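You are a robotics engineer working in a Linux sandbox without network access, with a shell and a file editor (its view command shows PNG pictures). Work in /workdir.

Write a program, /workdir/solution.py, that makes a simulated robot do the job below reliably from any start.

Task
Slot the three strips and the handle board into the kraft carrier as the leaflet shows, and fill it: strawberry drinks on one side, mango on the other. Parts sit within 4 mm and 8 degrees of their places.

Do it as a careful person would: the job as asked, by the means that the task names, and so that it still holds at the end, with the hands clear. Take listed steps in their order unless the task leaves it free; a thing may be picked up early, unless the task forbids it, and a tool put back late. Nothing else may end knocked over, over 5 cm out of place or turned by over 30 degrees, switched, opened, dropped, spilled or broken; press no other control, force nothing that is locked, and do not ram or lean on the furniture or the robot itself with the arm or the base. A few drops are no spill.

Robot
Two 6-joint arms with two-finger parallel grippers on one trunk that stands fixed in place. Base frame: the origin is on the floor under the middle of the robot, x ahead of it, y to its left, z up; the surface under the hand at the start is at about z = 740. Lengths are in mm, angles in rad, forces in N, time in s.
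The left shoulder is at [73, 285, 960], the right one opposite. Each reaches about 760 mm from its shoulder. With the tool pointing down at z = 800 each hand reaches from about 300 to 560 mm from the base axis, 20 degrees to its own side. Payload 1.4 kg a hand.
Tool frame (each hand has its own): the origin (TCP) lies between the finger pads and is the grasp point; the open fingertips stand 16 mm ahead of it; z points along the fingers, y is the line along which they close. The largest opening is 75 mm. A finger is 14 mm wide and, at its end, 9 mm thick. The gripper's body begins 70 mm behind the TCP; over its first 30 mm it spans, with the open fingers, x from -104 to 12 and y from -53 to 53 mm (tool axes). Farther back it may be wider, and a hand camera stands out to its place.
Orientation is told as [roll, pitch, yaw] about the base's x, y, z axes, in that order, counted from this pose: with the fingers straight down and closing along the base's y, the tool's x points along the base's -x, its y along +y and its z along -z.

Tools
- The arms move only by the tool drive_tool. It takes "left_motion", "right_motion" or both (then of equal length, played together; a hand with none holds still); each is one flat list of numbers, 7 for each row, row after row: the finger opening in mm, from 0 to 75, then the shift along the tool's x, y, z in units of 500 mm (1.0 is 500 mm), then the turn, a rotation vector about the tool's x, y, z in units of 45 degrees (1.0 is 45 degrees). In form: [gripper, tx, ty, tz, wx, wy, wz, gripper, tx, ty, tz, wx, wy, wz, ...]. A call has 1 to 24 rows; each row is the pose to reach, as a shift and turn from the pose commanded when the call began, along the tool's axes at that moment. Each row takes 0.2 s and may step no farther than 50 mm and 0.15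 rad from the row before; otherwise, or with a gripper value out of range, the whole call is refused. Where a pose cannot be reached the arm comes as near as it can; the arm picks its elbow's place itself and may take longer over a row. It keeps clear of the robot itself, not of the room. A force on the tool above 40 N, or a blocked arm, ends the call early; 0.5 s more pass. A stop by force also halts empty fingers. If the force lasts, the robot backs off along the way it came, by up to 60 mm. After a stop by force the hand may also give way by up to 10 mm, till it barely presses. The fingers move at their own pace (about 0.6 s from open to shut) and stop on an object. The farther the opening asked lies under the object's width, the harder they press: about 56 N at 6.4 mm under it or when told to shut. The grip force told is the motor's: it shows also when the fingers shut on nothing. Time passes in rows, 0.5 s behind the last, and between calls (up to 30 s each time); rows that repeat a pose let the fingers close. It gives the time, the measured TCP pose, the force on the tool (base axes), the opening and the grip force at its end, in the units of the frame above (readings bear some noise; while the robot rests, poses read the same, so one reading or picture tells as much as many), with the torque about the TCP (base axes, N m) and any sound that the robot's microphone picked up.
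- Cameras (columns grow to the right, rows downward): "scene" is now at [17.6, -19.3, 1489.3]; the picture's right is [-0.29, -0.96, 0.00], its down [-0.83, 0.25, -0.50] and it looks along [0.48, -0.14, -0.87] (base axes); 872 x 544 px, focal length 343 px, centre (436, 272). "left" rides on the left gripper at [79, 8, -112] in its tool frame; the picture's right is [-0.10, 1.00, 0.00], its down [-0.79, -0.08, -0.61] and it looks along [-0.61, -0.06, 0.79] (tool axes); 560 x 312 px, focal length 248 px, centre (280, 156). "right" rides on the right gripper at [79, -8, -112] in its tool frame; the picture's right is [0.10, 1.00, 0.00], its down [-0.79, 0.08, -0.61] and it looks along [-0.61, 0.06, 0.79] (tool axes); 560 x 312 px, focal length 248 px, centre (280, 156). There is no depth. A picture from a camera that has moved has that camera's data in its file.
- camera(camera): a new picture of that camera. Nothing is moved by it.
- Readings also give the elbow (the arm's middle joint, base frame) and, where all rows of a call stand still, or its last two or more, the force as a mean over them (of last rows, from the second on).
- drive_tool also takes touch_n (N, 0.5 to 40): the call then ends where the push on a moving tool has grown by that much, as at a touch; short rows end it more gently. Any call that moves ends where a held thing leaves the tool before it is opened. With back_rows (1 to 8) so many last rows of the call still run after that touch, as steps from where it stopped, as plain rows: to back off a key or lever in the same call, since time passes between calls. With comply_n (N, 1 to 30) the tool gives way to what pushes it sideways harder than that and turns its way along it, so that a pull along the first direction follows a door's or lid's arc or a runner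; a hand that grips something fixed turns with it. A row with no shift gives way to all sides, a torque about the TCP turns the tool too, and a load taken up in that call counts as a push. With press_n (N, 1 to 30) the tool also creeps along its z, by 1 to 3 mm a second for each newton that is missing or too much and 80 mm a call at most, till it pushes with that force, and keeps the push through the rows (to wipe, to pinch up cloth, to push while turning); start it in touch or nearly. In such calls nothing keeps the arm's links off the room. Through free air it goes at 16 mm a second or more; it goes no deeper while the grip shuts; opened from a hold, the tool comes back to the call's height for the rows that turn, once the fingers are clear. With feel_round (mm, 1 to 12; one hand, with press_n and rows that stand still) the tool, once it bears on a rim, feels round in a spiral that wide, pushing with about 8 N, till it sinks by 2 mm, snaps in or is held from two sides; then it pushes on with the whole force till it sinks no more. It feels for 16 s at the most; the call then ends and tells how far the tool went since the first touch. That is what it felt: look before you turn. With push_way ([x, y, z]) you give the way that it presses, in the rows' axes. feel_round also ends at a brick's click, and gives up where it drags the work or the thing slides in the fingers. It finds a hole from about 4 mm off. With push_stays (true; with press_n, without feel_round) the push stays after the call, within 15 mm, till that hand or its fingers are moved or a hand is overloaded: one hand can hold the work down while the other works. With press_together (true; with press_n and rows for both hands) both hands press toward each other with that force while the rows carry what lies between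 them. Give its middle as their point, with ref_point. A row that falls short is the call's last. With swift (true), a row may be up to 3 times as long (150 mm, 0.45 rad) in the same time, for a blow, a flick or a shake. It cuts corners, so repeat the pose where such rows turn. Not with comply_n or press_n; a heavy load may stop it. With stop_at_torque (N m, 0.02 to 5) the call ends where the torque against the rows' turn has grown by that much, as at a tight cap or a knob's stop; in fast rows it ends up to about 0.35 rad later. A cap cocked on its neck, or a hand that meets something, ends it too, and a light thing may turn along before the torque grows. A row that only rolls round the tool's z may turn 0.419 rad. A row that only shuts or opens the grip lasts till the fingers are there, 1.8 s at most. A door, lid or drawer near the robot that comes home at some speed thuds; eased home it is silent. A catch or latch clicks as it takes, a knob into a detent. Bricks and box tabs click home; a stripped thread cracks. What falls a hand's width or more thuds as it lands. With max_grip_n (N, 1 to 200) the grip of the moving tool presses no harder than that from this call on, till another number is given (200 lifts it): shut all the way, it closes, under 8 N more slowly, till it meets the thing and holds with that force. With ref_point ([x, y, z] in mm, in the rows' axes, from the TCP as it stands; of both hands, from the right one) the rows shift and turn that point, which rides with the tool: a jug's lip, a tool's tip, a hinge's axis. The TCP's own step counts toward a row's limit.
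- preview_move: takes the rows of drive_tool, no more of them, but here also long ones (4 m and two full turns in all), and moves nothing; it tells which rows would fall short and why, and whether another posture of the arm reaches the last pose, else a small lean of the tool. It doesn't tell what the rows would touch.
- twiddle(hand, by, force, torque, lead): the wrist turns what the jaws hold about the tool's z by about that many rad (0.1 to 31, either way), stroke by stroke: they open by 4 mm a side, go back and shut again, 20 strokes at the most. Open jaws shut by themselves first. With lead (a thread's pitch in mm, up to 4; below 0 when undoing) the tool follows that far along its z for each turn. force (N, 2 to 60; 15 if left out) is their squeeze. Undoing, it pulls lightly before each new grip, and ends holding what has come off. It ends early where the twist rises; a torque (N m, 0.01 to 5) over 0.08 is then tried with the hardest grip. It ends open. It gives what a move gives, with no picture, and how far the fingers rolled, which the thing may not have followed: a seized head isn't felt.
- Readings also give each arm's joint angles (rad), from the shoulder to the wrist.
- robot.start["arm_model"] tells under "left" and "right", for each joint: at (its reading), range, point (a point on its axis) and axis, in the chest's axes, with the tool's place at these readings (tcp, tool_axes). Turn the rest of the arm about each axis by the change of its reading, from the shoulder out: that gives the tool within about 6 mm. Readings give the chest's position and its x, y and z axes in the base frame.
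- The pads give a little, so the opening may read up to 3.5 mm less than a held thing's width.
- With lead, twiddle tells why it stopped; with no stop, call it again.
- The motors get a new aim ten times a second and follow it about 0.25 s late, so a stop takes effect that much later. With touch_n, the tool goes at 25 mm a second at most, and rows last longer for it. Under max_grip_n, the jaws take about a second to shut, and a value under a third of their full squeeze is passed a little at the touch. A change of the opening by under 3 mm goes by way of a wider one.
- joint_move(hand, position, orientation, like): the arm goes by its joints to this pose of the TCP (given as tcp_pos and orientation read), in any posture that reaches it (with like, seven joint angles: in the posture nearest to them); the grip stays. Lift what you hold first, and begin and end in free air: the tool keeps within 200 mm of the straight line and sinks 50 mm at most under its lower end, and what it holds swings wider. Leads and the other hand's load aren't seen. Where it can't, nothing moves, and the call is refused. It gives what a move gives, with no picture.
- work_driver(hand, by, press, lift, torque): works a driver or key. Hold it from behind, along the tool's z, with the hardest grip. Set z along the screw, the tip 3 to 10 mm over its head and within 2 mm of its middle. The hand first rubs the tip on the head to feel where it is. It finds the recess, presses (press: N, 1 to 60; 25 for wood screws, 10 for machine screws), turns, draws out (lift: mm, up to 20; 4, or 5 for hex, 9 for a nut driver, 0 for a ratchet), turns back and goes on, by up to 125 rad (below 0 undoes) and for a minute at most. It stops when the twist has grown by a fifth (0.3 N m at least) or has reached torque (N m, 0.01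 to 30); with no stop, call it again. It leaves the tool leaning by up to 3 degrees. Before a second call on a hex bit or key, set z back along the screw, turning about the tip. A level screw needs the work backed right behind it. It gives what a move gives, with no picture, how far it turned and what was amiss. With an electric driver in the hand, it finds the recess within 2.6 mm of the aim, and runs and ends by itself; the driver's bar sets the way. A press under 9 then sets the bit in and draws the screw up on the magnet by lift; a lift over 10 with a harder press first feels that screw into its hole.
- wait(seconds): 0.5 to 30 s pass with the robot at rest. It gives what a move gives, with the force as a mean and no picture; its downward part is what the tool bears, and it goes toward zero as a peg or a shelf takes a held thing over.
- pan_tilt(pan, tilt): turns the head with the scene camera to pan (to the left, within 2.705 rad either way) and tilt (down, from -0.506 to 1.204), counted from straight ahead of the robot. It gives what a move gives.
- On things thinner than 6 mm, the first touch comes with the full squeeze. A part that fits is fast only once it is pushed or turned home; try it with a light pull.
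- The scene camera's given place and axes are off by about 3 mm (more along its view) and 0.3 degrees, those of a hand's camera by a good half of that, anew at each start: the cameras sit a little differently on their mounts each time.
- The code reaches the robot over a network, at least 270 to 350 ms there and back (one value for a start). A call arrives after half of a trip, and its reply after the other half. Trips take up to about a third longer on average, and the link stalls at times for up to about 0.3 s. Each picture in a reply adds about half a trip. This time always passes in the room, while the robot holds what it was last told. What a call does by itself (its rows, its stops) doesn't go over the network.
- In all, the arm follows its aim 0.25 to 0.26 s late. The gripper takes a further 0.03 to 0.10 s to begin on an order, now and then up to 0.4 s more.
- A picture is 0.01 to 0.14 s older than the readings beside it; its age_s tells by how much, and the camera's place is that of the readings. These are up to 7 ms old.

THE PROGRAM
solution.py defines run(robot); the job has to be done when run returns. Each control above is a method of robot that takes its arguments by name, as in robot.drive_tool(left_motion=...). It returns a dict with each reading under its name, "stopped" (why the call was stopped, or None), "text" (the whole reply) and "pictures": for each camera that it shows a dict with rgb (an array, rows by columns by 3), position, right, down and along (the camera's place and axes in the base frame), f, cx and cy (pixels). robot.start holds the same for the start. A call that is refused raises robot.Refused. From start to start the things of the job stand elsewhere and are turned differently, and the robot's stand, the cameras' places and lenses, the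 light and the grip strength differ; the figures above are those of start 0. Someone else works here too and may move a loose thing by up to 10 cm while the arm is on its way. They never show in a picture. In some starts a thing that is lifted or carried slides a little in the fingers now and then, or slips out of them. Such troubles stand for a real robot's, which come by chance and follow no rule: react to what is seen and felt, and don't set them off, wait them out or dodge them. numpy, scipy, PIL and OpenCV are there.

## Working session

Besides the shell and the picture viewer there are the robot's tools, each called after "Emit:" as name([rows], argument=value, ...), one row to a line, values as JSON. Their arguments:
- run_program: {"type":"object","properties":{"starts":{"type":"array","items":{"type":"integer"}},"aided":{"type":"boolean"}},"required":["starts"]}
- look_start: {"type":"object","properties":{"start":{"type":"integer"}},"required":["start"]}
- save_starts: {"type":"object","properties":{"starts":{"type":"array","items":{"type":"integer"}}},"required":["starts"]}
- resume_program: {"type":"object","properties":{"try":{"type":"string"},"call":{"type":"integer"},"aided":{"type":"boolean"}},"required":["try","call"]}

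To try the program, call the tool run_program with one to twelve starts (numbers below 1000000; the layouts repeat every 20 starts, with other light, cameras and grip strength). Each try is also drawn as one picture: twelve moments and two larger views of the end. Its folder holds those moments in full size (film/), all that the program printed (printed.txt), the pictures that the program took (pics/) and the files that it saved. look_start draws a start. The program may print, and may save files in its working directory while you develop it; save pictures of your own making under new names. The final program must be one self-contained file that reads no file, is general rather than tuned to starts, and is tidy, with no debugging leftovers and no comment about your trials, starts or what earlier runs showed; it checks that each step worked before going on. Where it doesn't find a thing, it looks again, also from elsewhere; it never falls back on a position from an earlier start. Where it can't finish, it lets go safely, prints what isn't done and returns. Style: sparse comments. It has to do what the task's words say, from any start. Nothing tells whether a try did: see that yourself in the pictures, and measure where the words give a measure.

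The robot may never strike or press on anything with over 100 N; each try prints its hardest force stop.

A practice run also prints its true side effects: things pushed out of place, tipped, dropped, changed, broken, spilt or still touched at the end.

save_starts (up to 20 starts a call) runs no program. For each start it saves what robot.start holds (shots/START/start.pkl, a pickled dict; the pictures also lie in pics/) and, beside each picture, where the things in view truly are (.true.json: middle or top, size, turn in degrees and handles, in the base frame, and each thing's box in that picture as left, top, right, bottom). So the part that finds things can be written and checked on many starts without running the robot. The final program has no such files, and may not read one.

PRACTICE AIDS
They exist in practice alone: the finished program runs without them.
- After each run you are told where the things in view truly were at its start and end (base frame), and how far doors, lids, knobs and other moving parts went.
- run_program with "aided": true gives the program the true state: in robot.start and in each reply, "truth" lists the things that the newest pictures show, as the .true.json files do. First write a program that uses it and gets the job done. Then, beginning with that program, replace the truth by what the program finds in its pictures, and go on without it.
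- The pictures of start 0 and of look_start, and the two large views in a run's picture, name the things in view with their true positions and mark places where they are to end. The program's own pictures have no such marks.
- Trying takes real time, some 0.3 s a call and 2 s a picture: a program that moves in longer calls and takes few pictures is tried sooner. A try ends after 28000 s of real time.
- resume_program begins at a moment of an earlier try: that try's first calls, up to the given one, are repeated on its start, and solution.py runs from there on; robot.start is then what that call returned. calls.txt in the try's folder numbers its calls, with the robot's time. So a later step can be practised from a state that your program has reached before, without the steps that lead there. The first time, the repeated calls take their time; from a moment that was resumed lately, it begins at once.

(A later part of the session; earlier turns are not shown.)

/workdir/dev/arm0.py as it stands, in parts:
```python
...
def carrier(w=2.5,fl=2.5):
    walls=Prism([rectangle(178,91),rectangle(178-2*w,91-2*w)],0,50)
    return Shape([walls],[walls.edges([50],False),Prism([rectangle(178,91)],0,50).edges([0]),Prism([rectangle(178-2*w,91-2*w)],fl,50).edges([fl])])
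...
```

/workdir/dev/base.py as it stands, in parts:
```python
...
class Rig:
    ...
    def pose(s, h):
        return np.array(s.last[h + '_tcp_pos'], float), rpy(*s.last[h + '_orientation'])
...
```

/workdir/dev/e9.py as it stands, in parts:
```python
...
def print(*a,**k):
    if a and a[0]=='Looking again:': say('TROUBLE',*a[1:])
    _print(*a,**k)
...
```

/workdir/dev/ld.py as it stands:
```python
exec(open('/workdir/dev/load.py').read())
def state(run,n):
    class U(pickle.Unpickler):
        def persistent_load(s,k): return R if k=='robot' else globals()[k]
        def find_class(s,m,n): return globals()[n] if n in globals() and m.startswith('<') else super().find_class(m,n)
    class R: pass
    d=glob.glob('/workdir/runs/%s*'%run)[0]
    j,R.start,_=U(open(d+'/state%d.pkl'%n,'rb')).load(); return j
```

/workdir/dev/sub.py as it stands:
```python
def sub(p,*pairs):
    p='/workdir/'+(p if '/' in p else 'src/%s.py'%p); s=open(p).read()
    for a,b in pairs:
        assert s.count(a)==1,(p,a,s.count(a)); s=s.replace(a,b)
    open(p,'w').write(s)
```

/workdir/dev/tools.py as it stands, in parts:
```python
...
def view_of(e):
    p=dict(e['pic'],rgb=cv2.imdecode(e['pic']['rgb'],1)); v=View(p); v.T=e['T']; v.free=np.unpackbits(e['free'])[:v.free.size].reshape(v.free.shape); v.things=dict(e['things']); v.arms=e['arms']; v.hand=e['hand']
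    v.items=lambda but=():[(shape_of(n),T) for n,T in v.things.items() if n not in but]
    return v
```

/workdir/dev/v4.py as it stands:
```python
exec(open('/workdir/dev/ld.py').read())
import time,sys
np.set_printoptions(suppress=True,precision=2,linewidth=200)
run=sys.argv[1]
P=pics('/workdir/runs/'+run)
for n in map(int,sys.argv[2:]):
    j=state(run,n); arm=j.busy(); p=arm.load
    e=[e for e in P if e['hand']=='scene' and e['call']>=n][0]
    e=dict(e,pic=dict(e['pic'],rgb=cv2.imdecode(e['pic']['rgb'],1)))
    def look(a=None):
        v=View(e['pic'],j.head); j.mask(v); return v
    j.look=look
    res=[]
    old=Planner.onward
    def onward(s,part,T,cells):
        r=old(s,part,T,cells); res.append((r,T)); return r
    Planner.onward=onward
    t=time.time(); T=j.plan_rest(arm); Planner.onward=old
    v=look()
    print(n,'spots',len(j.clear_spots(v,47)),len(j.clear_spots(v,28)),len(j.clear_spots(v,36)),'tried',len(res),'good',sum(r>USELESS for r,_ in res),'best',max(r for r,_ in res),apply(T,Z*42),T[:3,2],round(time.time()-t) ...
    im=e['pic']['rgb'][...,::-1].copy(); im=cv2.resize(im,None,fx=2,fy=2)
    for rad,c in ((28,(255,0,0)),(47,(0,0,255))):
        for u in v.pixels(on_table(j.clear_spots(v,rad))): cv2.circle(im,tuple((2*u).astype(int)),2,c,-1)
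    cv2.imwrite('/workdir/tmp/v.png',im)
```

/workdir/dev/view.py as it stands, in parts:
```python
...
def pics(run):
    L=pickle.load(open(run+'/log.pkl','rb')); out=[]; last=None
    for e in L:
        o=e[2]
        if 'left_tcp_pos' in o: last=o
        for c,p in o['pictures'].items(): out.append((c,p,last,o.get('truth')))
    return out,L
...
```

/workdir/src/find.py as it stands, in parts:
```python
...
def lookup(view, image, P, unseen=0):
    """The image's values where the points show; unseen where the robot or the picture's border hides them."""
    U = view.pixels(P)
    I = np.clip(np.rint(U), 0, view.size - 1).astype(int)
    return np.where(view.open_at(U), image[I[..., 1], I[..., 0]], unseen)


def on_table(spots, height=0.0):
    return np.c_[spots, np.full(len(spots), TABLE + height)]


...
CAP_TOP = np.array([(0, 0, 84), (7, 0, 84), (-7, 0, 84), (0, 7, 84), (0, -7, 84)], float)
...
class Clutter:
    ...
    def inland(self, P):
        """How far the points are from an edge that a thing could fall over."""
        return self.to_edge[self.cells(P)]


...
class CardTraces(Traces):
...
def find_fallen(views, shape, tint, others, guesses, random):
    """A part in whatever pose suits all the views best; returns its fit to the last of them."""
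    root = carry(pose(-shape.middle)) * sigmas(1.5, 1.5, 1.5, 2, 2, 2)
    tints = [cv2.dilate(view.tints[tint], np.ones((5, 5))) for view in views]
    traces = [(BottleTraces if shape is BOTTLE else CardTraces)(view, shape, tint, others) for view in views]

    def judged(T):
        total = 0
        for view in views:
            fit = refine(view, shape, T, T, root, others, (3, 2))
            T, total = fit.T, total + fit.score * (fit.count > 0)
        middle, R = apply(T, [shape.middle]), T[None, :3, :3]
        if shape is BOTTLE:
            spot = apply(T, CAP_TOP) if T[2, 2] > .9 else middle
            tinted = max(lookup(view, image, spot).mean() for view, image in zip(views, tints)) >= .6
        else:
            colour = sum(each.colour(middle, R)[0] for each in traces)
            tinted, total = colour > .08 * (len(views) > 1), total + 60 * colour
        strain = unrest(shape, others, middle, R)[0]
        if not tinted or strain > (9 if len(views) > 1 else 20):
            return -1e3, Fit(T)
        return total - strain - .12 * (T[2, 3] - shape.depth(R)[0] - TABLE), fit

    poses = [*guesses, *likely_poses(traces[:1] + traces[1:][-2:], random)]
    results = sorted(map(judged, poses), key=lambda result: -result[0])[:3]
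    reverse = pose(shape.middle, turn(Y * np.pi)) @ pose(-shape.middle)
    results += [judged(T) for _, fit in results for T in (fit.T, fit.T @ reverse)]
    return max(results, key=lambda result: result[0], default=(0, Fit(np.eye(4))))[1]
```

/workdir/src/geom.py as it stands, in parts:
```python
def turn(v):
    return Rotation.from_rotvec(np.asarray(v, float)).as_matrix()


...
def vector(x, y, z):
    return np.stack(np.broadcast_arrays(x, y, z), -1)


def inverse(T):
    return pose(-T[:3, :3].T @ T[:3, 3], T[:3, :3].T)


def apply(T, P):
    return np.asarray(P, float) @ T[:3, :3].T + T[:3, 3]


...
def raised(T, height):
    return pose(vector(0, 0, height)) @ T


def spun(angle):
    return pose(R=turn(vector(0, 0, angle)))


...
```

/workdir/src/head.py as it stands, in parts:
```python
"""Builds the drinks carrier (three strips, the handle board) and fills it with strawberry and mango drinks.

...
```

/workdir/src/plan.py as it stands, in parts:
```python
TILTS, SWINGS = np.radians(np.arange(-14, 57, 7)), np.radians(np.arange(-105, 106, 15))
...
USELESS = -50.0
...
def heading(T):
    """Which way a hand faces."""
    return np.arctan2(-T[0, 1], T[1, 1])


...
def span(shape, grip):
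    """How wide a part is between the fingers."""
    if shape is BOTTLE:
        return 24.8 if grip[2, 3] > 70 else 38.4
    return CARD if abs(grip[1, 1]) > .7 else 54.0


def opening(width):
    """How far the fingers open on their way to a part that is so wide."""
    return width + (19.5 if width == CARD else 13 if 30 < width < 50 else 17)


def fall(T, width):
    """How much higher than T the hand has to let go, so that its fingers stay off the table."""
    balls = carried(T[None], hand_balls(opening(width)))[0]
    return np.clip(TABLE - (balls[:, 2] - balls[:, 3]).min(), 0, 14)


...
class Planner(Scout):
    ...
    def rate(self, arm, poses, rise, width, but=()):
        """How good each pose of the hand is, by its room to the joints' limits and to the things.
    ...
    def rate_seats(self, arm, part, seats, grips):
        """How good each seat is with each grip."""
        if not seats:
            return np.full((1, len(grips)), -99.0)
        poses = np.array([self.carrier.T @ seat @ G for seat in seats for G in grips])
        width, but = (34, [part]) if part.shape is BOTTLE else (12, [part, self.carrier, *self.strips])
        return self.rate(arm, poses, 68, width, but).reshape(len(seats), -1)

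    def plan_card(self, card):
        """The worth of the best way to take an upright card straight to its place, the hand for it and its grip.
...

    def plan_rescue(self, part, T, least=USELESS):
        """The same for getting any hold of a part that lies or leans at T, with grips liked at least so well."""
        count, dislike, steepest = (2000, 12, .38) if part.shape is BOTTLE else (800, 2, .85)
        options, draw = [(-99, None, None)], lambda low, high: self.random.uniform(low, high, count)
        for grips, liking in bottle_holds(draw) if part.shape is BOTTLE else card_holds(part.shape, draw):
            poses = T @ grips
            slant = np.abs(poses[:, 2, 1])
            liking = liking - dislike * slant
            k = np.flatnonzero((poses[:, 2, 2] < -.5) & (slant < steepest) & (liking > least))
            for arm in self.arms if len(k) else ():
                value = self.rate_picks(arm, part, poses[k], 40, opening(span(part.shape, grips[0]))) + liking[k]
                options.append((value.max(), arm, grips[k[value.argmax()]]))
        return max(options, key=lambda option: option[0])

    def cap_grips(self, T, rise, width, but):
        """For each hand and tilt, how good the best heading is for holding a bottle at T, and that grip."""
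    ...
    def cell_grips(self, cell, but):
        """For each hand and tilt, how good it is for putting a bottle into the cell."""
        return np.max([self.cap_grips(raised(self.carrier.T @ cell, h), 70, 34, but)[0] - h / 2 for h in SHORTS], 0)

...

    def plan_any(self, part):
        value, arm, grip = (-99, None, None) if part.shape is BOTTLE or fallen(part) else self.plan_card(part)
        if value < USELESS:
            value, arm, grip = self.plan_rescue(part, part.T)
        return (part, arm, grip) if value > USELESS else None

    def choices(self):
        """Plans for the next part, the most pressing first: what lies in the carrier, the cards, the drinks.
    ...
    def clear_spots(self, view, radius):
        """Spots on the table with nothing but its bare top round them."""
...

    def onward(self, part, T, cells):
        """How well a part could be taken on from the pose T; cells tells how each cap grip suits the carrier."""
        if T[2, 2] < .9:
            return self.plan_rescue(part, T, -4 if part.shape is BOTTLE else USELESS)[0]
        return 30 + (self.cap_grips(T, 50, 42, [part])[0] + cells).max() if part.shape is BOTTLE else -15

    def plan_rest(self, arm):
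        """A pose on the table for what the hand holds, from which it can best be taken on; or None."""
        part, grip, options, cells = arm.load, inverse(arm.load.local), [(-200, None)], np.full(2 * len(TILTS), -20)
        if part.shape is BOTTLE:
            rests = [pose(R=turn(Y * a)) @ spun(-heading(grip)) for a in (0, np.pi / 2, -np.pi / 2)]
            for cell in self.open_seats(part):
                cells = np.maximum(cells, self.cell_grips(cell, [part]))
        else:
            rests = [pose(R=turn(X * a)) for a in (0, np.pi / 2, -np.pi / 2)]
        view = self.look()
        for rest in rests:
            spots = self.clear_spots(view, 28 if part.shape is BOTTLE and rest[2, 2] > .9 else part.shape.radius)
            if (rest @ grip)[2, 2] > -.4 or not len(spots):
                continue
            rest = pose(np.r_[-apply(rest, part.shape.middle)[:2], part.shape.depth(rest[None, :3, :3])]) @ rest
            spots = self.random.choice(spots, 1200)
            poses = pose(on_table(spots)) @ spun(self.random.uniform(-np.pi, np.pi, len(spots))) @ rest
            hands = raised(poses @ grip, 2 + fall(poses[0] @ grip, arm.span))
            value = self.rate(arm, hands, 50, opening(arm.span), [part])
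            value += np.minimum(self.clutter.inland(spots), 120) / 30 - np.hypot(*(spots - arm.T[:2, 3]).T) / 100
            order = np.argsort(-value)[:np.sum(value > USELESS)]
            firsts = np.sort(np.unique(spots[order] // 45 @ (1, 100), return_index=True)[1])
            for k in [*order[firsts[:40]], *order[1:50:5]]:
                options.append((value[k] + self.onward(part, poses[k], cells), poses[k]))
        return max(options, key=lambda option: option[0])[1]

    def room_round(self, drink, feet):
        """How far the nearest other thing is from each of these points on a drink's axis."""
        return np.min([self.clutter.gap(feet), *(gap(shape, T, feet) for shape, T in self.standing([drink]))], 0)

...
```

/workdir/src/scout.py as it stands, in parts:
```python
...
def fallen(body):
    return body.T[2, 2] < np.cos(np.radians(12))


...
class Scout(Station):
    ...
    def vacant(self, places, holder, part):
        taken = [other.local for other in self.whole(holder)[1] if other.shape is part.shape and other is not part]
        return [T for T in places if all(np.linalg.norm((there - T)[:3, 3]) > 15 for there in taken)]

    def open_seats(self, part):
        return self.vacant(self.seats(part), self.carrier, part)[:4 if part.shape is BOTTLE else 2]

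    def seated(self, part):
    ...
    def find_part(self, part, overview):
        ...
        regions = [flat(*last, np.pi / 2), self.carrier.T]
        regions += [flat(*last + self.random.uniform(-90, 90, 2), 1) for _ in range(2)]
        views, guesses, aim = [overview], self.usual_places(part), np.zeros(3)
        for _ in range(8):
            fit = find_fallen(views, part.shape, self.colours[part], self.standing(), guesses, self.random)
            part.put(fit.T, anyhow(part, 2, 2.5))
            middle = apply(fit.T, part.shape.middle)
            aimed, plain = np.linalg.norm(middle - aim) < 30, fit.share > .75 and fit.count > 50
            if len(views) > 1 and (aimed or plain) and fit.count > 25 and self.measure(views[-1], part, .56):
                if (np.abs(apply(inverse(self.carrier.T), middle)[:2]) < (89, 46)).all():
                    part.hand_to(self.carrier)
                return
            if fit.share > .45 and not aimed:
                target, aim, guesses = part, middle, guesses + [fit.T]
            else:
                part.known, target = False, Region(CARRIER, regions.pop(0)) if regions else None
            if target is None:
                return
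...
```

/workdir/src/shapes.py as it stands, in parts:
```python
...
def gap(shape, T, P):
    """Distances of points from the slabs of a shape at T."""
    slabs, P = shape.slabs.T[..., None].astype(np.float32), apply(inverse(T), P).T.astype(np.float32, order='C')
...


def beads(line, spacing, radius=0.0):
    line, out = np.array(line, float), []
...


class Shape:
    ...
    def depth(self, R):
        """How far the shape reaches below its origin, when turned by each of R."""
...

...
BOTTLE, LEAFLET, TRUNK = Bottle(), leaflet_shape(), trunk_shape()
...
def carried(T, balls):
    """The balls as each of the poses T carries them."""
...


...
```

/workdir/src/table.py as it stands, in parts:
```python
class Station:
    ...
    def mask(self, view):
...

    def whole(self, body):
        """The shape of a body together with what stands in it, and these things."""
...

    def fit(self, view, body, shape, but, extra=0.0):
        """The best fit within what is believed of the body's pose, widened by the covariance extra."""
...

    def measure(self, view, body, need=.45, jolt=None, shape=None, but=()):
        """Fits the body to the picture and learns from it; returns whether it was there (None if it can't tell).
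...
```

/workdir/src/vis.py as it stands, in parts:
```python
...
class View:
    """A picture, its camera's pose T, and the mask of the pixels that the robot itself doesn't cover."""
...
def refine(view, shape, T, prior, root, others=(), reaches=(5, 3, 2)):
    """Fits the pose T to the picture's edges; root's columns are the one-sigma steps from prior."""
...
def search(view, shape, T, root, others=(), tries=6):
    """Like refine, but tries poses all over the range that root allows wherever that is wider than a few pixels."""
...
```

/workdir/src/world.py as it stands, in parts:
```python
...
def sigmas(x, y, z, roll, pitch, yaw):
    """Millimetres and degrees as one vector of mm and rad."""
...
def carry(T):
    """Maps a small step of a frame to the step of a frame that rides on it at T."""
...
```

View /workdir/tmp/v.png

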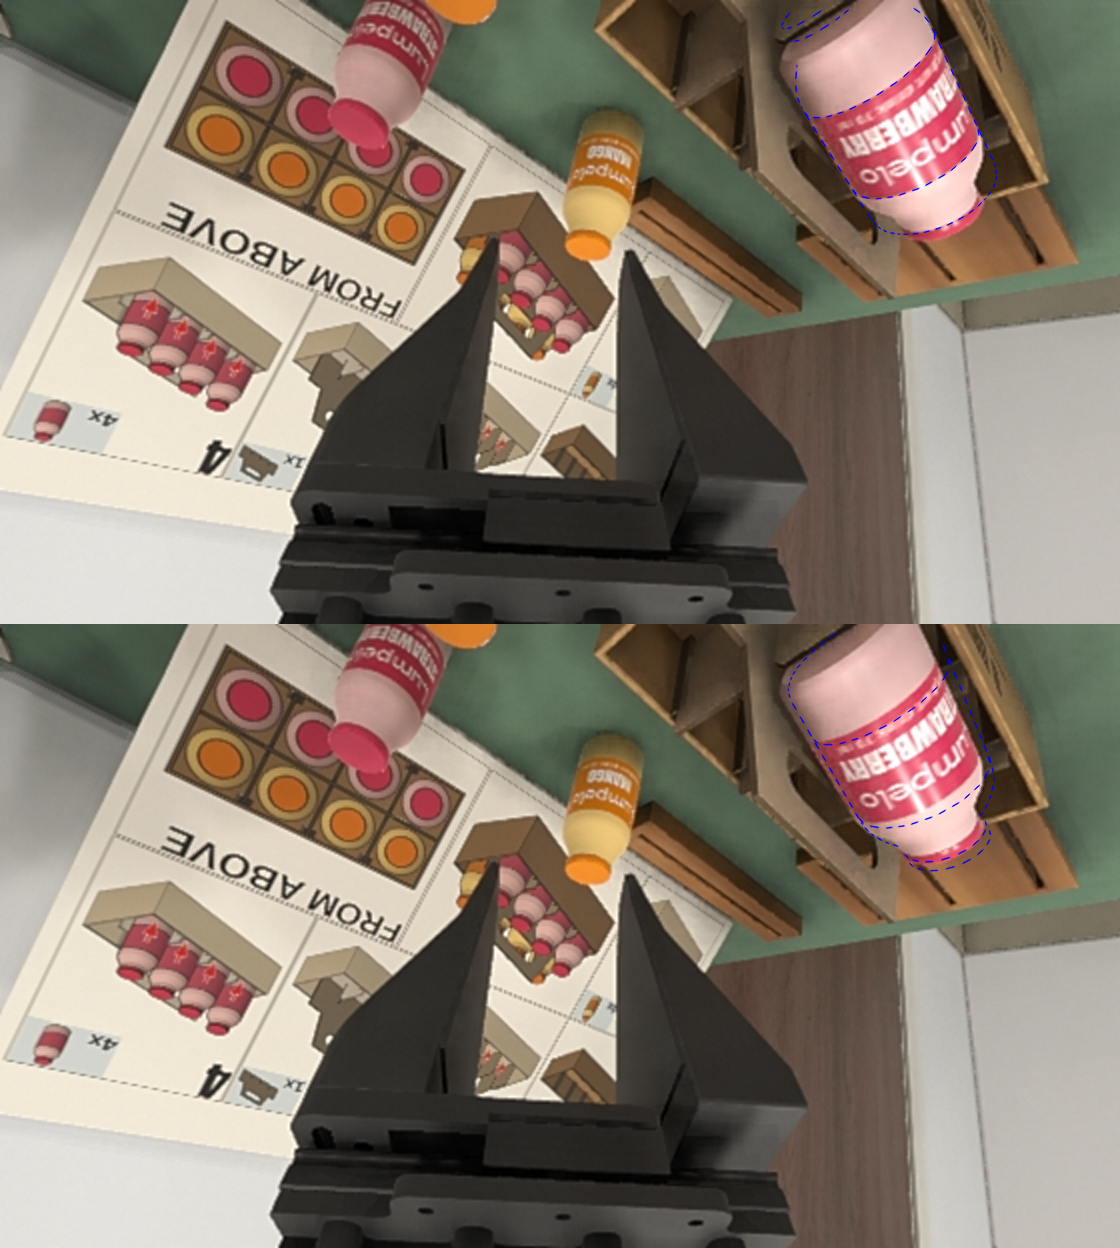

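```bash
cd /workdir && grep -n -A28 '^def search' src/vis.py; python - <<'E'
exec(open('dev/sub.py').read())
sub('find',("""        if shape is BOTTLE:
            spot = apply(T, CAP_TOP) if T[2, 2] > .9 else middle
            tinted = max(lookup(view, image, spot).mean() for view, image in zip(views, tints)) >= .6
        else:
            colour = sum(each.colour(middle, R)[0] for each in traces)
            tinted, total = colour > .08 * (len(views) > 1), total + 60 * colour
""","""        colour = sum(each.colour(middle, R)[0] for each in traces)
        if shape is BOTTLE:
            spot, total = apply(T, CAP_TOP) if T[2, 2] > .9 else middle, total + 10 * colour
            tinted = max(lookup(view, image, spot).mean() for view, image in zip(views, tints)) >= .6
        else:
            tinted, total = colour > .08 * (len(views) > 1), total + 60 * colour
"""),
("""    results += [judged(T) for _, fit in results for T in (fit.T, fit.T @ reverse)]
""","""    poses = [T for _, fit in results for T in (fit.T, fit.T @ reverse)]
    if shape is BOTTLE:
        poses += [search(views[-1], shape, T, 2 * root, others).T for T in poses + guesses[-1:]]
    results += map(judged, poses)
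"""))
E
cat > dev/v10.py <<'E'
exec(open('/workdir/dev/ld.py').read())
from multiprocessing import Pool
def job(d):
    P=pics(d); out=[]
    for f in pickle.load(open(d+'/falls.pkl','rb')):
        if f['shape']!='BOTTLE' or len(f['looks'])!=2: continue
        views=[]
        for k,T in zip(f['looks'],f['Ts']):
            v=view_of(P[k]); v.T=T; views.append(v)
        others=[(globals()[s],T) for s,T in f['others']]; t=time.process_time()
        g=find_fallen(views,BOTTLE,f['tint'],others,f['guesses'],np.random.default_rng(1))
        root = carry(pose(-BOTTLE.middle)) * sigmas(1.5, 1.5, 1.5, 2, 2, 2)
        o=refine(views[-1],BOTTLE,f['T'],f['T'],root,others,(3,2))
        near=lambda T:min([np.linalg.norm(apply(T,Z*42)-t['centre']) for k in f['looks'] for t in P[k]['truth'] or [] if t['name'].startswith(f['tint'])]+[999])
        out.append('%s %s old %.2f/%d off %.0f  new %.2f/%d off %.0f  moved %.0f dot %.2f cpu %.0f'%(d[-12:],f['looks'],o.share,o.count,near(f['T']),g.share,g.count,near(g.T),np.linalg.norm(apply(g.T,Z*42)-apply(f['T'],Z*42)),g.T[:3,2]@f['T'][:3,2],time.process_time()-t))
    return out
if __name__=='__main__':
    ds=[d for d in sorted(glob.glob('/workdir/runs/05[89]*')) if os.path.exists(d+'/falls.pkl')]
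    print('\n'.join(sum(Pool(2).map(job,ds),[])))
E
time OMP_NUM_THREADS=1 OPENBLAS_NUM_THREADS=1 python dev/v10.py
```

```text
223:def search(view, shape, T, root, others=(), tries=6):
224-    """Like refine, but tries poses all over the range that root allows wherever that is wider than a few pixels."""
225-    mid, half = view.marks(shape, T, others)
226-    if len(mid) < 6:
227-        return Fit(T)
228-    some = np.linspace(0, len(mid) - 1, min(len(mid), 220)).astype(int)
229-    U, _, n = view.normals(T, mid[some], half[some])
230-    A = np.stack([view.jacobian(T, mid[some], np.tile(e, (len(U), 1))) for e in np.eye(2)], 1) @ root
231-    _, sizes, axes = np.linalg.svd((A * n[..., None]).sum(1) / np.sqrt(len(U)), full_matrices=False)
232-    if sizes[0] < 1.3:
233-        return refine(view, shape, T, T, root, others)
234-    pitch = 1.4
235-    while np.prod(2 * np.floor(3.3 * sizes / pitch) + 1) > 1.2e5:
236-        pitch *= 1.1
237-    x = np.stack(np.meshgrid(*(np.arange(-k, k + 1) * pitch / max(size, 1e-6) for size, k in
238-                               zip(sizes, np.floor(3.3 * sizes / pitch)))), -1).reshape(-1, 6)
239-    x = x[(x ** 2).sum(1) < 14]
240-    maps = view.slopes * view.free
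241-    maps[:, [0, -1]] = maps[:, :, [0, -1]] = 0
242-    kind = np.rint(np.arctan2(n[:, 1], n[:, 0]) / np.pi * 12).astype(int) % 12
243-    scores, shifts = -.0015 * (x ** 2).sum(1), (x @ axes).astype(np.float32)
244-    for k, u, a in zip(kind, U.astype(np.float32) + .5, A.astype(np.float32)):
245-        column, row = (np.clip(shifts @ a[i] + u[i], 0, view.size[i] - 1).astype(np.int32) for i in (0, 1))
246-        scores += maps[k][row, column] / len(U)
247-    fits = [refine(view, shape, T, T, root, others)]
248-    for _ in range(tries):
249-        i = scores.argmax()
250-        if scores[i] > -1:
251-            fits.append(refine(view, shape, T @ step(root @ shifts[i]), T, root, others))
058_start220 [74, 75] old 0.79/75 off 7  new 0.80/75 off 7  moved 0 dot 1.00 cpu 7
058_start220 [86, 87] old 0.87/79 off 7  new 0.88/78 off 7  moved 0 dot 1.00 cpu 6
058_start228 [50, 51] old 0.81/77 off 9  new 0.82/73 off 9  moved 0 dot 1.00 cpu 6
058_start228 [50, 52] old 0.86/76 off 9  new 0.85/80 off 9  moved 0 dot 1.00 cpu 6
058_start230 [63, 64] old 0.90/86 off 10  new 0.90/86 off 10  moved 0 dot 1.00 cpu 6
058_start232 [52, 53] old 0.84/84 off 2  new 0.84/84 off 2  moved 0 dot 1.00 cpu 7
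058_start232 [52, 54] old 0.77/80 off 1  new 0.77/82 off 1  moved 0 dot 1.00 cpu 6
058_start232 [68, 71] old 0.85/80 off 4  new 0.85/80 off 4  moved 0 dot 1.00 cpu 6
058_start232 [138, 139] old 0.77/81 off 3  new 0.76/81 off 3  moved 0 dot 1.00 cpu 6
058_start235 [118, 121] old 0.88/84 off 7  new 0.89/81 off 7  moved 0 dot 1.00 cpu 7
058_start254 [67, 68] old 0.91/76 off 10  new 0.92/79 off 10  moved 0 dot 1.00 cpu 6
058_start254 [72, 75] old 0.88/71 off 9  new 0.88/71 off 9  moved 0 dot 1.00 cpu 5
058_start254 [72, 76] old 0.86/76 off 9  new 0.85/76 off 9  moved 0 dot 1.00 cpu 5
058_start254 [90, 91] old 0.93/71 off 11  new 0.92/73 off 11  moved 0 dot 1.00 cpu 6
058_start254 [100, 103] old 0.83/38 off 16  new 0.85/41 off 16  moved 0 dot 1.00 cpu 6
058_start254 [116, 117] old 0.89/77 off 16  new 0.88/81 off 16  moved 0 dot 1.00 cpu 5
058_start254 [182, 183] old 0.85/88 off 8  new 0.86/87 off 8  moved 0 dot 1.00 cpu 6
058_start254 [243, 244] old 0.94/86 off 14  new 0.94/86 off 14  moved 0 dot 1.00 cpu 6
059_start260 [52, 53] old 0.57/83 off 12  new 0.60/84 off 13  moved 0 dot 1.00 cpu 7
059_start260 [56, 59] old 0.85/66 off 7  new 0.85/66 off 7  moved 0 dot 1.00 cpu 6
059_start260 [62, 63] old 0.83/81 off 8  new 0.84/81 off 8  moved 0 dot 1.00 cpu 6
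059_start262 [45, 46] old 0.78/69 off 3  new 0.79/69 off 3  moved 0 dot 1.00 cpu 7
059_start262 [81, 82] old 0.43/96 off 8  new 0.50/92 off 13  moved 5 dot 0.99 cpu 7
059_start263 [55, 56] old 0.83/76 off 9  new 0.84/77 off 9  moved 0 dot 1.00 cpu 6
059_start263 [101, 102] old 0.78/47 off 9  new 0.88/46 off 9  moved 3 dot 0.99 cpu 6
059_start265 [52, 53] old 0.89/77 off 9  new 0.90/76 off 9  moved 0 dot 1.00 cpu 6
059_start265 [87, 88] old 0.00/0 off 10  new 0.15/86 off 47  moved 271 dot 0.55 cpu 5
059_start268 [66, 67] old 0.87/88 off 10  new 0.87/89 off 10  moved 0 dot 1.00 cpu 6
059_start268 [107, 110] old 0.90/77 off 9  new 0.90/77 off 9  moved 0 dot 1.00 cpu 5
059_start268 [107, 111] old 0.26/95 off 45  new 0.23/94 off 45  moved 0 dot 1.00 cpu 7
059_start271 [45, 46] old 0.65/75 off 8  new 0.65/76 off 8  moved 0 dot 1.00 cpu 7
059_start271 [100, 101] old 0.00/0 off 36  new 0.00/0 off 68  moved 297 dot 0.99 cpu 5
059_start272 [49, 50] old 0.83/84 off 2  new 0.84/83 off 2  moved 0 dot 1.00 cpu 7
059_start272 [96, 97] old 0.85/66 off 2  new 0.85/67 off 2  moved 0 dot 1.00 cpu 8
059_start274 [57, 58] old 0.91/82 off 9  new 0.91/82 off 9  moved 0 dot 1.00 cpu 6
059_start274 [75, 78] old 0.88/89 off 9  new 0.88/90 off 9  moved 0 dot 1.00 cpu 8
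059_start274 [100, 101] old 0.66/77 off 12  new 0.48/82 off 8  moved 7 dot -0.96 cpu 7
real	2m3.489s
user	3m54.031s
sys	0m2.427s
```

```bash
cd /workdir && cp old/src_m/find.py src/find.py && python - <<'E'
exec(open('dev/sub.py').read())
sub('scout',("""            if len(views) > 1 and (aimed or plain) and fit.count > 25 and self.measure(views[-1], part, .56):
""","""            need = max(.56, (.76 - .05 * len(views)) * (part.shape is BOTTLE))
            if len(views) > 1 and (aimed or plain) and fit.count > 25 and self.measure(views[-1], part, need):
"""))
sub('plan',("""            spots = self.clear_spots(view, 28 if part.shape is BOTTLE and rest[2, 2] > .9 else part.shape.radius)
            if (rest @ grip)[2, 2] > -.4 or not len(spots):
                continue
            rest = pose(np.r_[-apply(rest, part.shape.middle)[:2], part.shape.depth(rest[None, :3, :3])]) @ rest
            spots = self.random.choice(spots, 1200)
            poses = pose(on_table(spots)) @ spun(self.random.uniform(-np.pi, np.pi, len(spots))) @ rest
""","""            spots, poses = self.clear_poses(view, part.shape, rest)
            if (rest @ grip)[2, 2] > -.4 or not len(spots):
                continue
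"""),
("""    def onward(self, part, T, cells):
""","""    def clear_poses(self, view, shape, rest):
        \"\"\"Random spots and poses on the bare table for a part that is turned like rest.\"\"\"
        free = self.clear_spots(view, 28 if shape is BOTTLE else shape.radius)
        spots = self.random.choice(free, 5000 * bool(len(free)))
        rest = pose(np.r_[-apply(rest, shape.middle)[:2], shape.depth(rest[None, :3, :3])]) @ rest
        poses = pose(on_table(spots)) @ spun(self.random.uniform(-np.pi, np.pi, len(spots))) @ rest
        if shape is BOTTLE and rest[2, 2] < .9:
            ends = carried(poses, beads([Z * 14, Z * 68], 99))[..., :2]
            keep = (cKDTree(free).query(ends)[0] < 9).all(1) & (self.clutter.inland(spots) > 50)
            spots, poses = spots[keep], poses[keep]
        return spots[:1200], poses[:1200]

    def onward(self, part, T, cells):
"""))
E
grep CHECKPOINT runs/059_start260/trace.txt | tail -5; python dev/v4.py 058_start232 555 575 591 624; python dev/v4.py 059_start260 $(grep -B1 '==== ASIDE' runs/059_start260/trace.txt | grep CHECK | awk '{print $2}' | head -2)
```

```text
CHECKPOINT 257 cpu 170
CHECKPOINT 269 cpu 181
CHECKPOINT 270 cpu 184
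CHECKPOINT 275 cpu 188
CHECKPOINT 276 cpu 191
555 spots 52 203 142 tried 24 good 0 best -92.24439530122795 [ 288.  -360.   759.3] [ 0.56 -0.83  0.  ] 12
575 spots 57 214 151 tried 28 good 0 best -92.27093950597597 [ 276.   -360.    759.16] [ 0.15 -0.99  0.  ] 13
591 spots 57 214 150 tried 28 good 0 best -92.14191634080755 [ 420.   -312.    759.24] [-0.45  0.89  0.  ] 12
624 spots 52 202 139 tried 25 good 0 best -92.25294718469186 [ 420.   -312.    759.29] [-0.27  0.96  0.  ] 12
256 spots 8 83 38 tried 3 good 0 best -91.01721608314018 [480.    24.   759.32] [-0.26 -0.96  0.  ] 5Traceback (most recent call last):
  File "/workdir/dev/v4.py", line 20, in <module>
    print(n,'spots',len(j.clear_spots(v,47)),len(j.clear_spots(v,28)),len(j.clear_spots(v,36)),'tried',len(res),'good',sum(r>USELESS for r,_ in res),'best',max(r for r,_ in res),apply(T,Z*42),T[:3,2],round(time.time()-t))
                                                                                                                                                            ~~~^^^^^^^^^^^^^^^^^^
ValueError: max() iterable argument is empty
```

View /workdir/tmp/v.png

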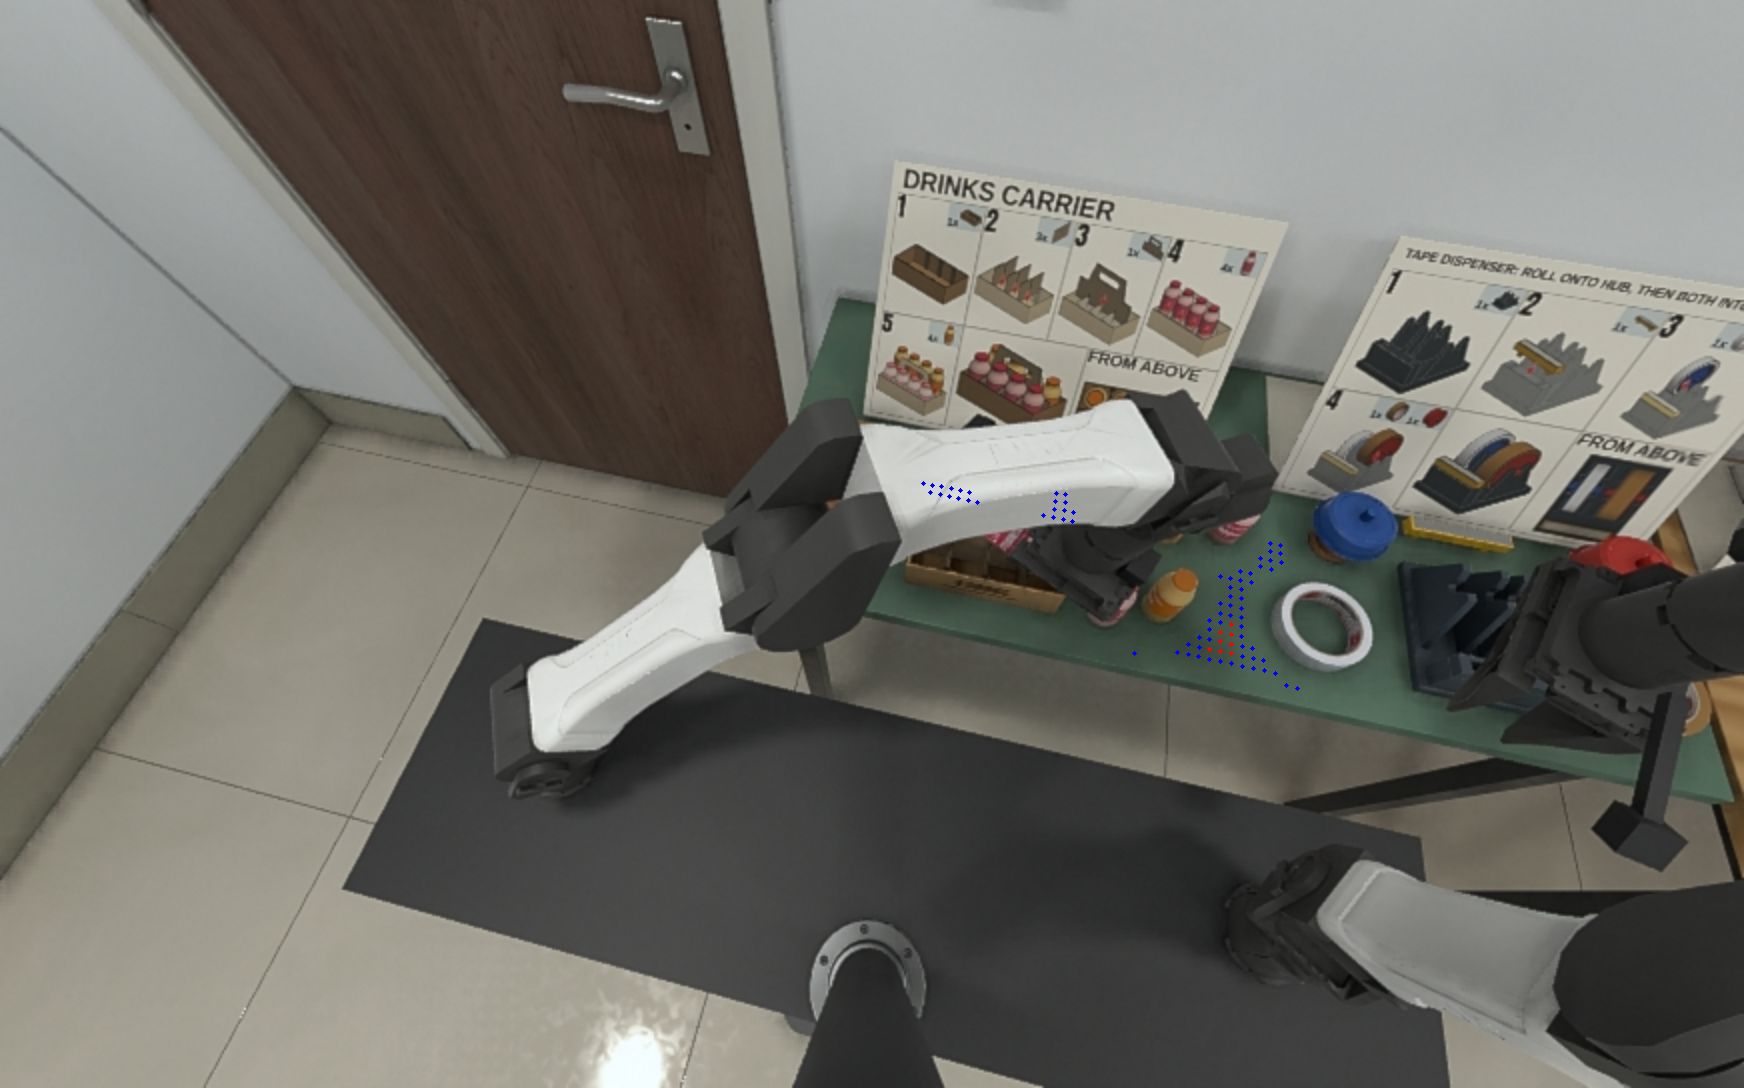

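```bash
cd /workdir && python - <<'E'
exec(open('dev/sub.py').read())
s=open('src/plan.py').read()
a=s.index('    def clear_poses('); b=s.index('    def room_round(')
s=s[:a]+'''    def clear_poses(self, view, shape, rest):
        """Random spots and poses on the bare table for a part that is turned like rest."""
        free = self.clear_spots(view, 28 if shape is BOTTLE else shape.radius)
        spots = self.random.choice(free, 5000 * bool(len(free)))
        rest = pose(np.r_[-apply(rest, shape.middle)[:2], shape.depth(rest[None, :3, :3])]) @ rest
        poses = pose(on_table(spots)) @ spun(self.random.uniform(-np.pi, np.pi, len(spots))) @ rest
        if shape is BOTTLE and rest[2, 2] < .9 and len(free):
            ends = carried(poses, beads([Z * 14, Z * 68], 99))[..., :2]
            keep = (cKDTree(free).query(ends)[0] < 9).all(1) & (self.clutter.inland(spots) > 50)
            spots, poses = spots[keep], poses[keep]
        return spots[:1200], poses[:1200]

    def rests(self, view, arm, part, grip, width):
        """For each way up, the spots and poses at which the hand could let go of the part, and their worths."""
        for angle in (0, np.pi / 2, -np.pi / 2):
            rest = pose(R=turn(Y * angle)) @ spun(-heading(grip)) if part.shape is BOTTLE else pose(R=turn(X * angle))
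            spots, poses = self.clear_poses(view, part.shape, rest)
            if (rest @ grip)[2, 2] <= -.4 and len(spots):
                hands = raised(poses @ grip, 2 + fall(poses[0] @ grip, width))
                value = self.rate(arm, hands, 50, opening(width), [part])
                value += np.minimum(self.clutter.inland(spots), 120) / 30 - np.hypot(*(spots - arm.T[:2, 3]).T) / 100
                order = np.argsort(-value)[:np.sum(value > USELESS)]
                yield spots[order], poses[order], value[order]

    def onward(self, part, T, cells):
        """How well a part could be taken on from the pose T; cells tells how each cap grip suits the carrier."""
        if T[2, 2] < .9:
            return self.rescues(part, T, -4 if part.shape is BOTTLE else USELESS)[0][0]
        return 30 + (self.cap_grips(T, 50, 42, [part])[0] + cells).max() if part.shape is BOTTLE else -15

    def plan_rest(self, arm):
        """A pose on the table for what the hand holds, from which it can best be taken on; or None."""
        part, options, cells = arm.load, [(-200, None)], np.full(2 * len(TILTS), -20)
        for cell in self.open_seats(part) if part.shape is BOTTLE else ():
            cells = np.maximum(cells, self.cell_grips(cell, [part]))
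        for spots, poses, value in self.rests(self.look(), arm, part, inverse(part.local), arm.span):
            firsts = np.sort(np.unique(spots // 45 @ (1, 100), return_index=True)[1])
            for k in [*firsts[:40], *range(1, min(len(spots), 50), 5)]:
                options.append((value[k] + self.onward(part, poses[k], cells), poses[k]))
        return max(options, key=lambda option: option[0])[1]

'''+s[b:]
open('src/plan.py','w').write(s)
sub('plan',('''    def plan_rescue(self, part, T, least=USELESS):
        """The same for getting any hold of a part that lies or leans at T, with grips liked at least so well."""
''','''    def rescues(self, part, T, least=USELESS):
        """Such ways, the best first, to get any hold of a part that lies or leans at T, liked at least so well."""
'''),
('''                options.append((value.max(), arm, grips[k[value.argmax()]]))
        return max(options, key=lambda option: option[0])
''','''                options.append((value.max(), arm, grips[k[value.argmax()]]))
        return sorted(options, key=lambda option: -option[0])
'''),
('''    def plan_any(self, part):
        value, arm, grip = (-99, None, None) if part.shape is BOTTLE or fallen(part) else self.plan_card(part)
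        if value < USELESS:
            value, arm, grip = self.plan_rescue(part, part.T)
        return (part, arm, grip) if value > USELESS else None
''','''    def leads_on(self, part, arm, grip):
        """Whether a drink taken off the carrier like this could go straight to a cell, or else onto the table."""
        if part.shape is not BOTTLE or part.parent is not self.carrier:
            return True
        width, seats = span(BOTTLE, grip), [cell @ T for cell in self.open_seats(part) for T in spun(np.arange(36) / 5)]
        if width < 30 and self.rate_seats(arm, part, seats, [grip]).max() > USELESS:
            return True
        return sum(len(spots) for spots, _, _ in self.rests(self.look(), arm, part, grip, width)) > 15

    def plan_any(self, part):
        best = (-99, None, None) if part.shape is BOTTLE or fallen(part) else self.plan_card(part)
        for value, arm, grip in [best] if best[0] > USELESS else self.rescues(part, part.T):
            if value > USELESS and self.leads_on(part, arm, grip):
                return part, arm, grip
        return None
'''))
sub('scout',('''        return self.vacant(self.seats(part), self.carrier, part)[:4 if part.shape is BOTTLE else 2]
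''','''        seats = self.vacant(self.seats(part), self.carrier, part)
        if part.shape is not BOTTLE:
            return seats[:2]
        lying = [other for other in self.whole(self.carrier)[1][1:] if other is not part and not self.seated(other)]
        axis = vector(0, 0, np.arange(40, 120, 10))
        return [T for T in seats if all(gap(BOTTLE, other.local, apply(T, axis)).min() > 21
                                        for other in lying if other.shape is BOTTLE)]
'''))
E
sed -i "s/^spy(Job,'plan_rescue'.*/spy(Job,'rescues',lambda r,j,p,T,*a: bool(a) or say('  rescue',' '.join('%.1f%s%.0f'%(v,m.hand[0],G[2,3]) for v,m,G in r if v>-50)))\nspy(Job,'leads_on',lambda r,j,p,a,G: r or say('==== NOWHERE',a.hand))/" dev/drop.py dev/harness.py; grep -n "rescue" dev/drop.py dev/harness.py dev/e9.py
cat > dev/v11.py <<'E'
exec(open('/workdir/dev/ld.py').read())
for run,n in (('059_start260',187),('059_start260',210),('059_start260',228),('058_start232',243),('058_start254',307)):
    j=state(run,n); P=pics('/workdir/runs/'+run); j.shifts=Counter()
    e=[e for e in P if e['hand']=='scene' and e['call']<=n][-1]
    e=dict(e,pic=dict(e['pic'],rgb=cv2.imdecode(e['pic']['rgb'],1)))
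    def look(a=None):
        v=View(e['pic'],j.head); j.mask(v); return v
    j.look=look
    p=[p for p in j.parts if p.known and p.parent is j.carrier and not j.seated(p)][0]
    t=time.time()
    print(run,n,p.local[:3,3],p.local[:3,2],[T[0,3] for T in j.open_seats([b for b in j.bottles['strawberry'] if b is not p and not j.seated(b)][0])])
    for v,a,G in j.rescues(p,p.T):
        if v>USELESS: print('  ',round(v,1),a.hand,G[:3,3],j.leads_on(p,a,G),[len(s) for s,_,_ in j.rests(look(),a,p,G,span(BOTTLE,G))])
    r=next(filter(None,j.choices())); print('   ->',r[0] is p,r[1].hand,r[2][:3,3],round(time.time()-t))
E
python dev/v11.py; python dev/v4.py 058_start232 555
```

```text
dev/harness.py:104:spy(Job,'rescues',lambda r,j,p,T,*a: bool(a) or say('  rescue',' '.join('%.1f%s%.0f'%(v,m.hand[0],G[2,3]) for v,m,G in r if v>-50)))
059_start260 187 [-26.64 -21.21  87.4 ] [ 0.96 -0.02 -0.29] [np.float64(-65.2)]
   -20.7 right [-13.04   4.3   82.69] True [35]
   -> True right [-12.32   5.87  83.49] 7
059_start260 210 [ 38.81 -24.11  53.62] [-0.81  0.04  0.58] [np.float64(-65.2)]
   -15.4 right [-7.7  10.84 85.26] True [60]
   -16.3 left [-4.15 10.33 89.79] True [2, 19]
   -24.6 left [-2.12 12.44 87.2 ] True [99, 0]
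   -> True right [-7.99 10.86 84.5 ] 10
059_start260 228 [ 40.41 -45.28  70.12] [-0.92  0.36  0.18] [np.float64(-65.2)]
   -6.3 left [ 3.61  3.83 22.16] False [3]
   -6.4 left [4.02 4.32 9.1 ] False [4]
   -6.8 left [ 2.17  2.78 15.87] False [2]
   -7.1 right [ 1.82  2.42 22.13] True [215]
   -7.7 right [ 1.4   1.99 11.26] True [182]
   -7.7 right [3.13 5.68 8.31] True [192]
   -> True right [ 1.3   2.15 18.56] 17
058_start232 243 [-84.79 -19.92  49.48] [0.77 0.   0.63] [np.float64(21.5)]
   -7.7 right [ 0.08  6.98 28.22] True [0, 199]
   -8.1 right [-0.31  6.77 35.24] True [3, 88]
   -16.2 left [-8.24 10.33 85.57] True [97, 13]
   -16.7 right [-8.16  8.02 89.36] True [24, 72]
   -> True right [-0.34  4.21 29.73] 17
058_start254 307 [ 89.68 -22.5   56.9 ] [-0.89  0.01  0.45] [np.float64(-21.5)]
   -4.6 right [ 4.09  0.57 26.34] True [99]
   -5.5 right [ 3.6  0.3 27.2] True [288]
   -6.6 right [ 5.08  0.22 25.49] True [253]
   -10.1 left [ 5.16  0.59 22.2 ] True [16, 41]
   -16.1 right [12.53 -5.19 84.08] True [43]
   -16.5 left [ 7.43 -6.25 90.78] True [34, 48]
   -> True right [ 5.79  1.48 27.92] 20
555 spots 52 203 142 tried 24 good 0 best -92.24439530122795 [ 288.  -360.   759.3] [ 0.56 -0.83  0.  ] 11
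```

```bash
cd /workdir && cat dev/cfg.py && cat mk.sh && cat dev/mk && cat dev/st.sh && wc -l src/*.py && ls old && ls runs | tail -5
```

```text
DROP.update(p=0); MOST=7; STOP=10
_insert=Job.insert
def insert(j,arm,part,seat):
    mates=j.bottles.get(j.colours[part],[])
    if part.shape is BOTTLE and sum(getattr(b,'dumps',0) for b in mates)<2 and not getattr(part,'dumped',0) and not any(getattr(b,'lay',0) for b in mates):
        j.bring(arm,j.approach(arm,part,seat)); j.sight(part,seat,[j.arrive(arm)])
        for _ in range(60):
            x0=D.rng.choice([-43,0,43]); s=-np.sign(x0) if x0 else D.rng.choice([-1,1])
            foot=pose((x0+s*D.rng.uniform(-6,6),np.sign(seat.T[1,3])*D.rng.uniform(22.5,25),67),turn(Y*s*D.rng.uniform(.1,.4)))@spun(yaw_of(seat.T)+D.rng.uniform(-.5,.5))
            goal=j.carrier.T@foot@inverse(part.local); out=j.carrier.T@pose((0,np.sign(seat.T[1,3])*12,8))@foot@inverse(part.local)
            q,room=arm.solve(np.array([goal,out,raised(goal,25)]))
            mid=arm.solve(np.array([arm.T@step(unstep(inverse(arm.T)@out)*t) for t in (.25,.5,.75)]))[0]
            if room.min()>.03 and j.clearance(arm,q,40,[part])[:,0].min()>1.5 and j.clearance(arm,mid)[:,0].min()>0:
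                arm.slide(out,12); arm.settle(out,3); arm.settle(goal,2); j.check_load(arm)
                say('==== DUMP',foot[:3,3],foot[:3,2]); print('inject dump call',j.robot.n)
                part.dumps=getattr(part,'dumps',0)+1; part.dumped=1
                arm.jaws(arm.span+14); arm.slide(j.headroom(arm,arm.T,25,50),12); arm.jaws(0)
                raise Trouble('dumped')
    return _insert(j,arm,part,seat)
Job.insert=insert
def _lay(j,p,a,G):
    if p.shape is BOTTLE and p.parent is j.carrier: p.lay=1; say('==== ONCARRIER',p.local[:3,3],p.local[:3,2],'aside %.1f'%(G[:2,3]@G[:2,1]))
before(Job,'pick',_lay)
#!/bin/bash
cd /workdir; cat src/{head,geom,chain,vis,shapes,world,arm,find,table,scout,plan,job}.py "$@" > solution.py; python -m py_compile solution.py
#!/bin/bash
cd /workdir; ./mk.sh dev/harness.py dev/drop.py dev/cfg.py dev/e9.py; date
#!/bin/bash
for d in /workdir/runs/$1*; do echo "## ${d##*/}"; grep -E '^(====|TROUBLE|DROP|  FALLEN|  rescue|Traceback|[A-Za-z]*Error)| look .* scene' $d/trace.txt | awk '/ look /{l=$2;next} /FALLEN/{print $0,"@"l;next} {print}' | sed -e 's/  */ /g' -e 's/==== //' -e "s/np.str_//" | cut -c1-140 | awk '/^(PICK|INSERT)/{printf "%s %s %s; ",$1,$2,substr($3,1,1);next}{print}'; echo; done
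   176 src/arm.py
    56 src/chain.py
   349 src/find.py
    63 src/geom.py
    32 src/head.py
   339 src/job.py
   353 src/plan.py
   252 src/scout.py
   202 src/shapes.py
   270 src/table.py
   255 src/vis.py
    84 src/world.py
  2431 total
chain.py
fallback1.py
final_candidate1.py
final_candidate2.py
geom.py
src_a
src_b
src_c
src_d
src_e
src_f
src_g
src_h
src_i
src_j
src_k
src_l
src_m
vis.py
059_start265
059_start268
059_start271
059_start272
059_start274
```

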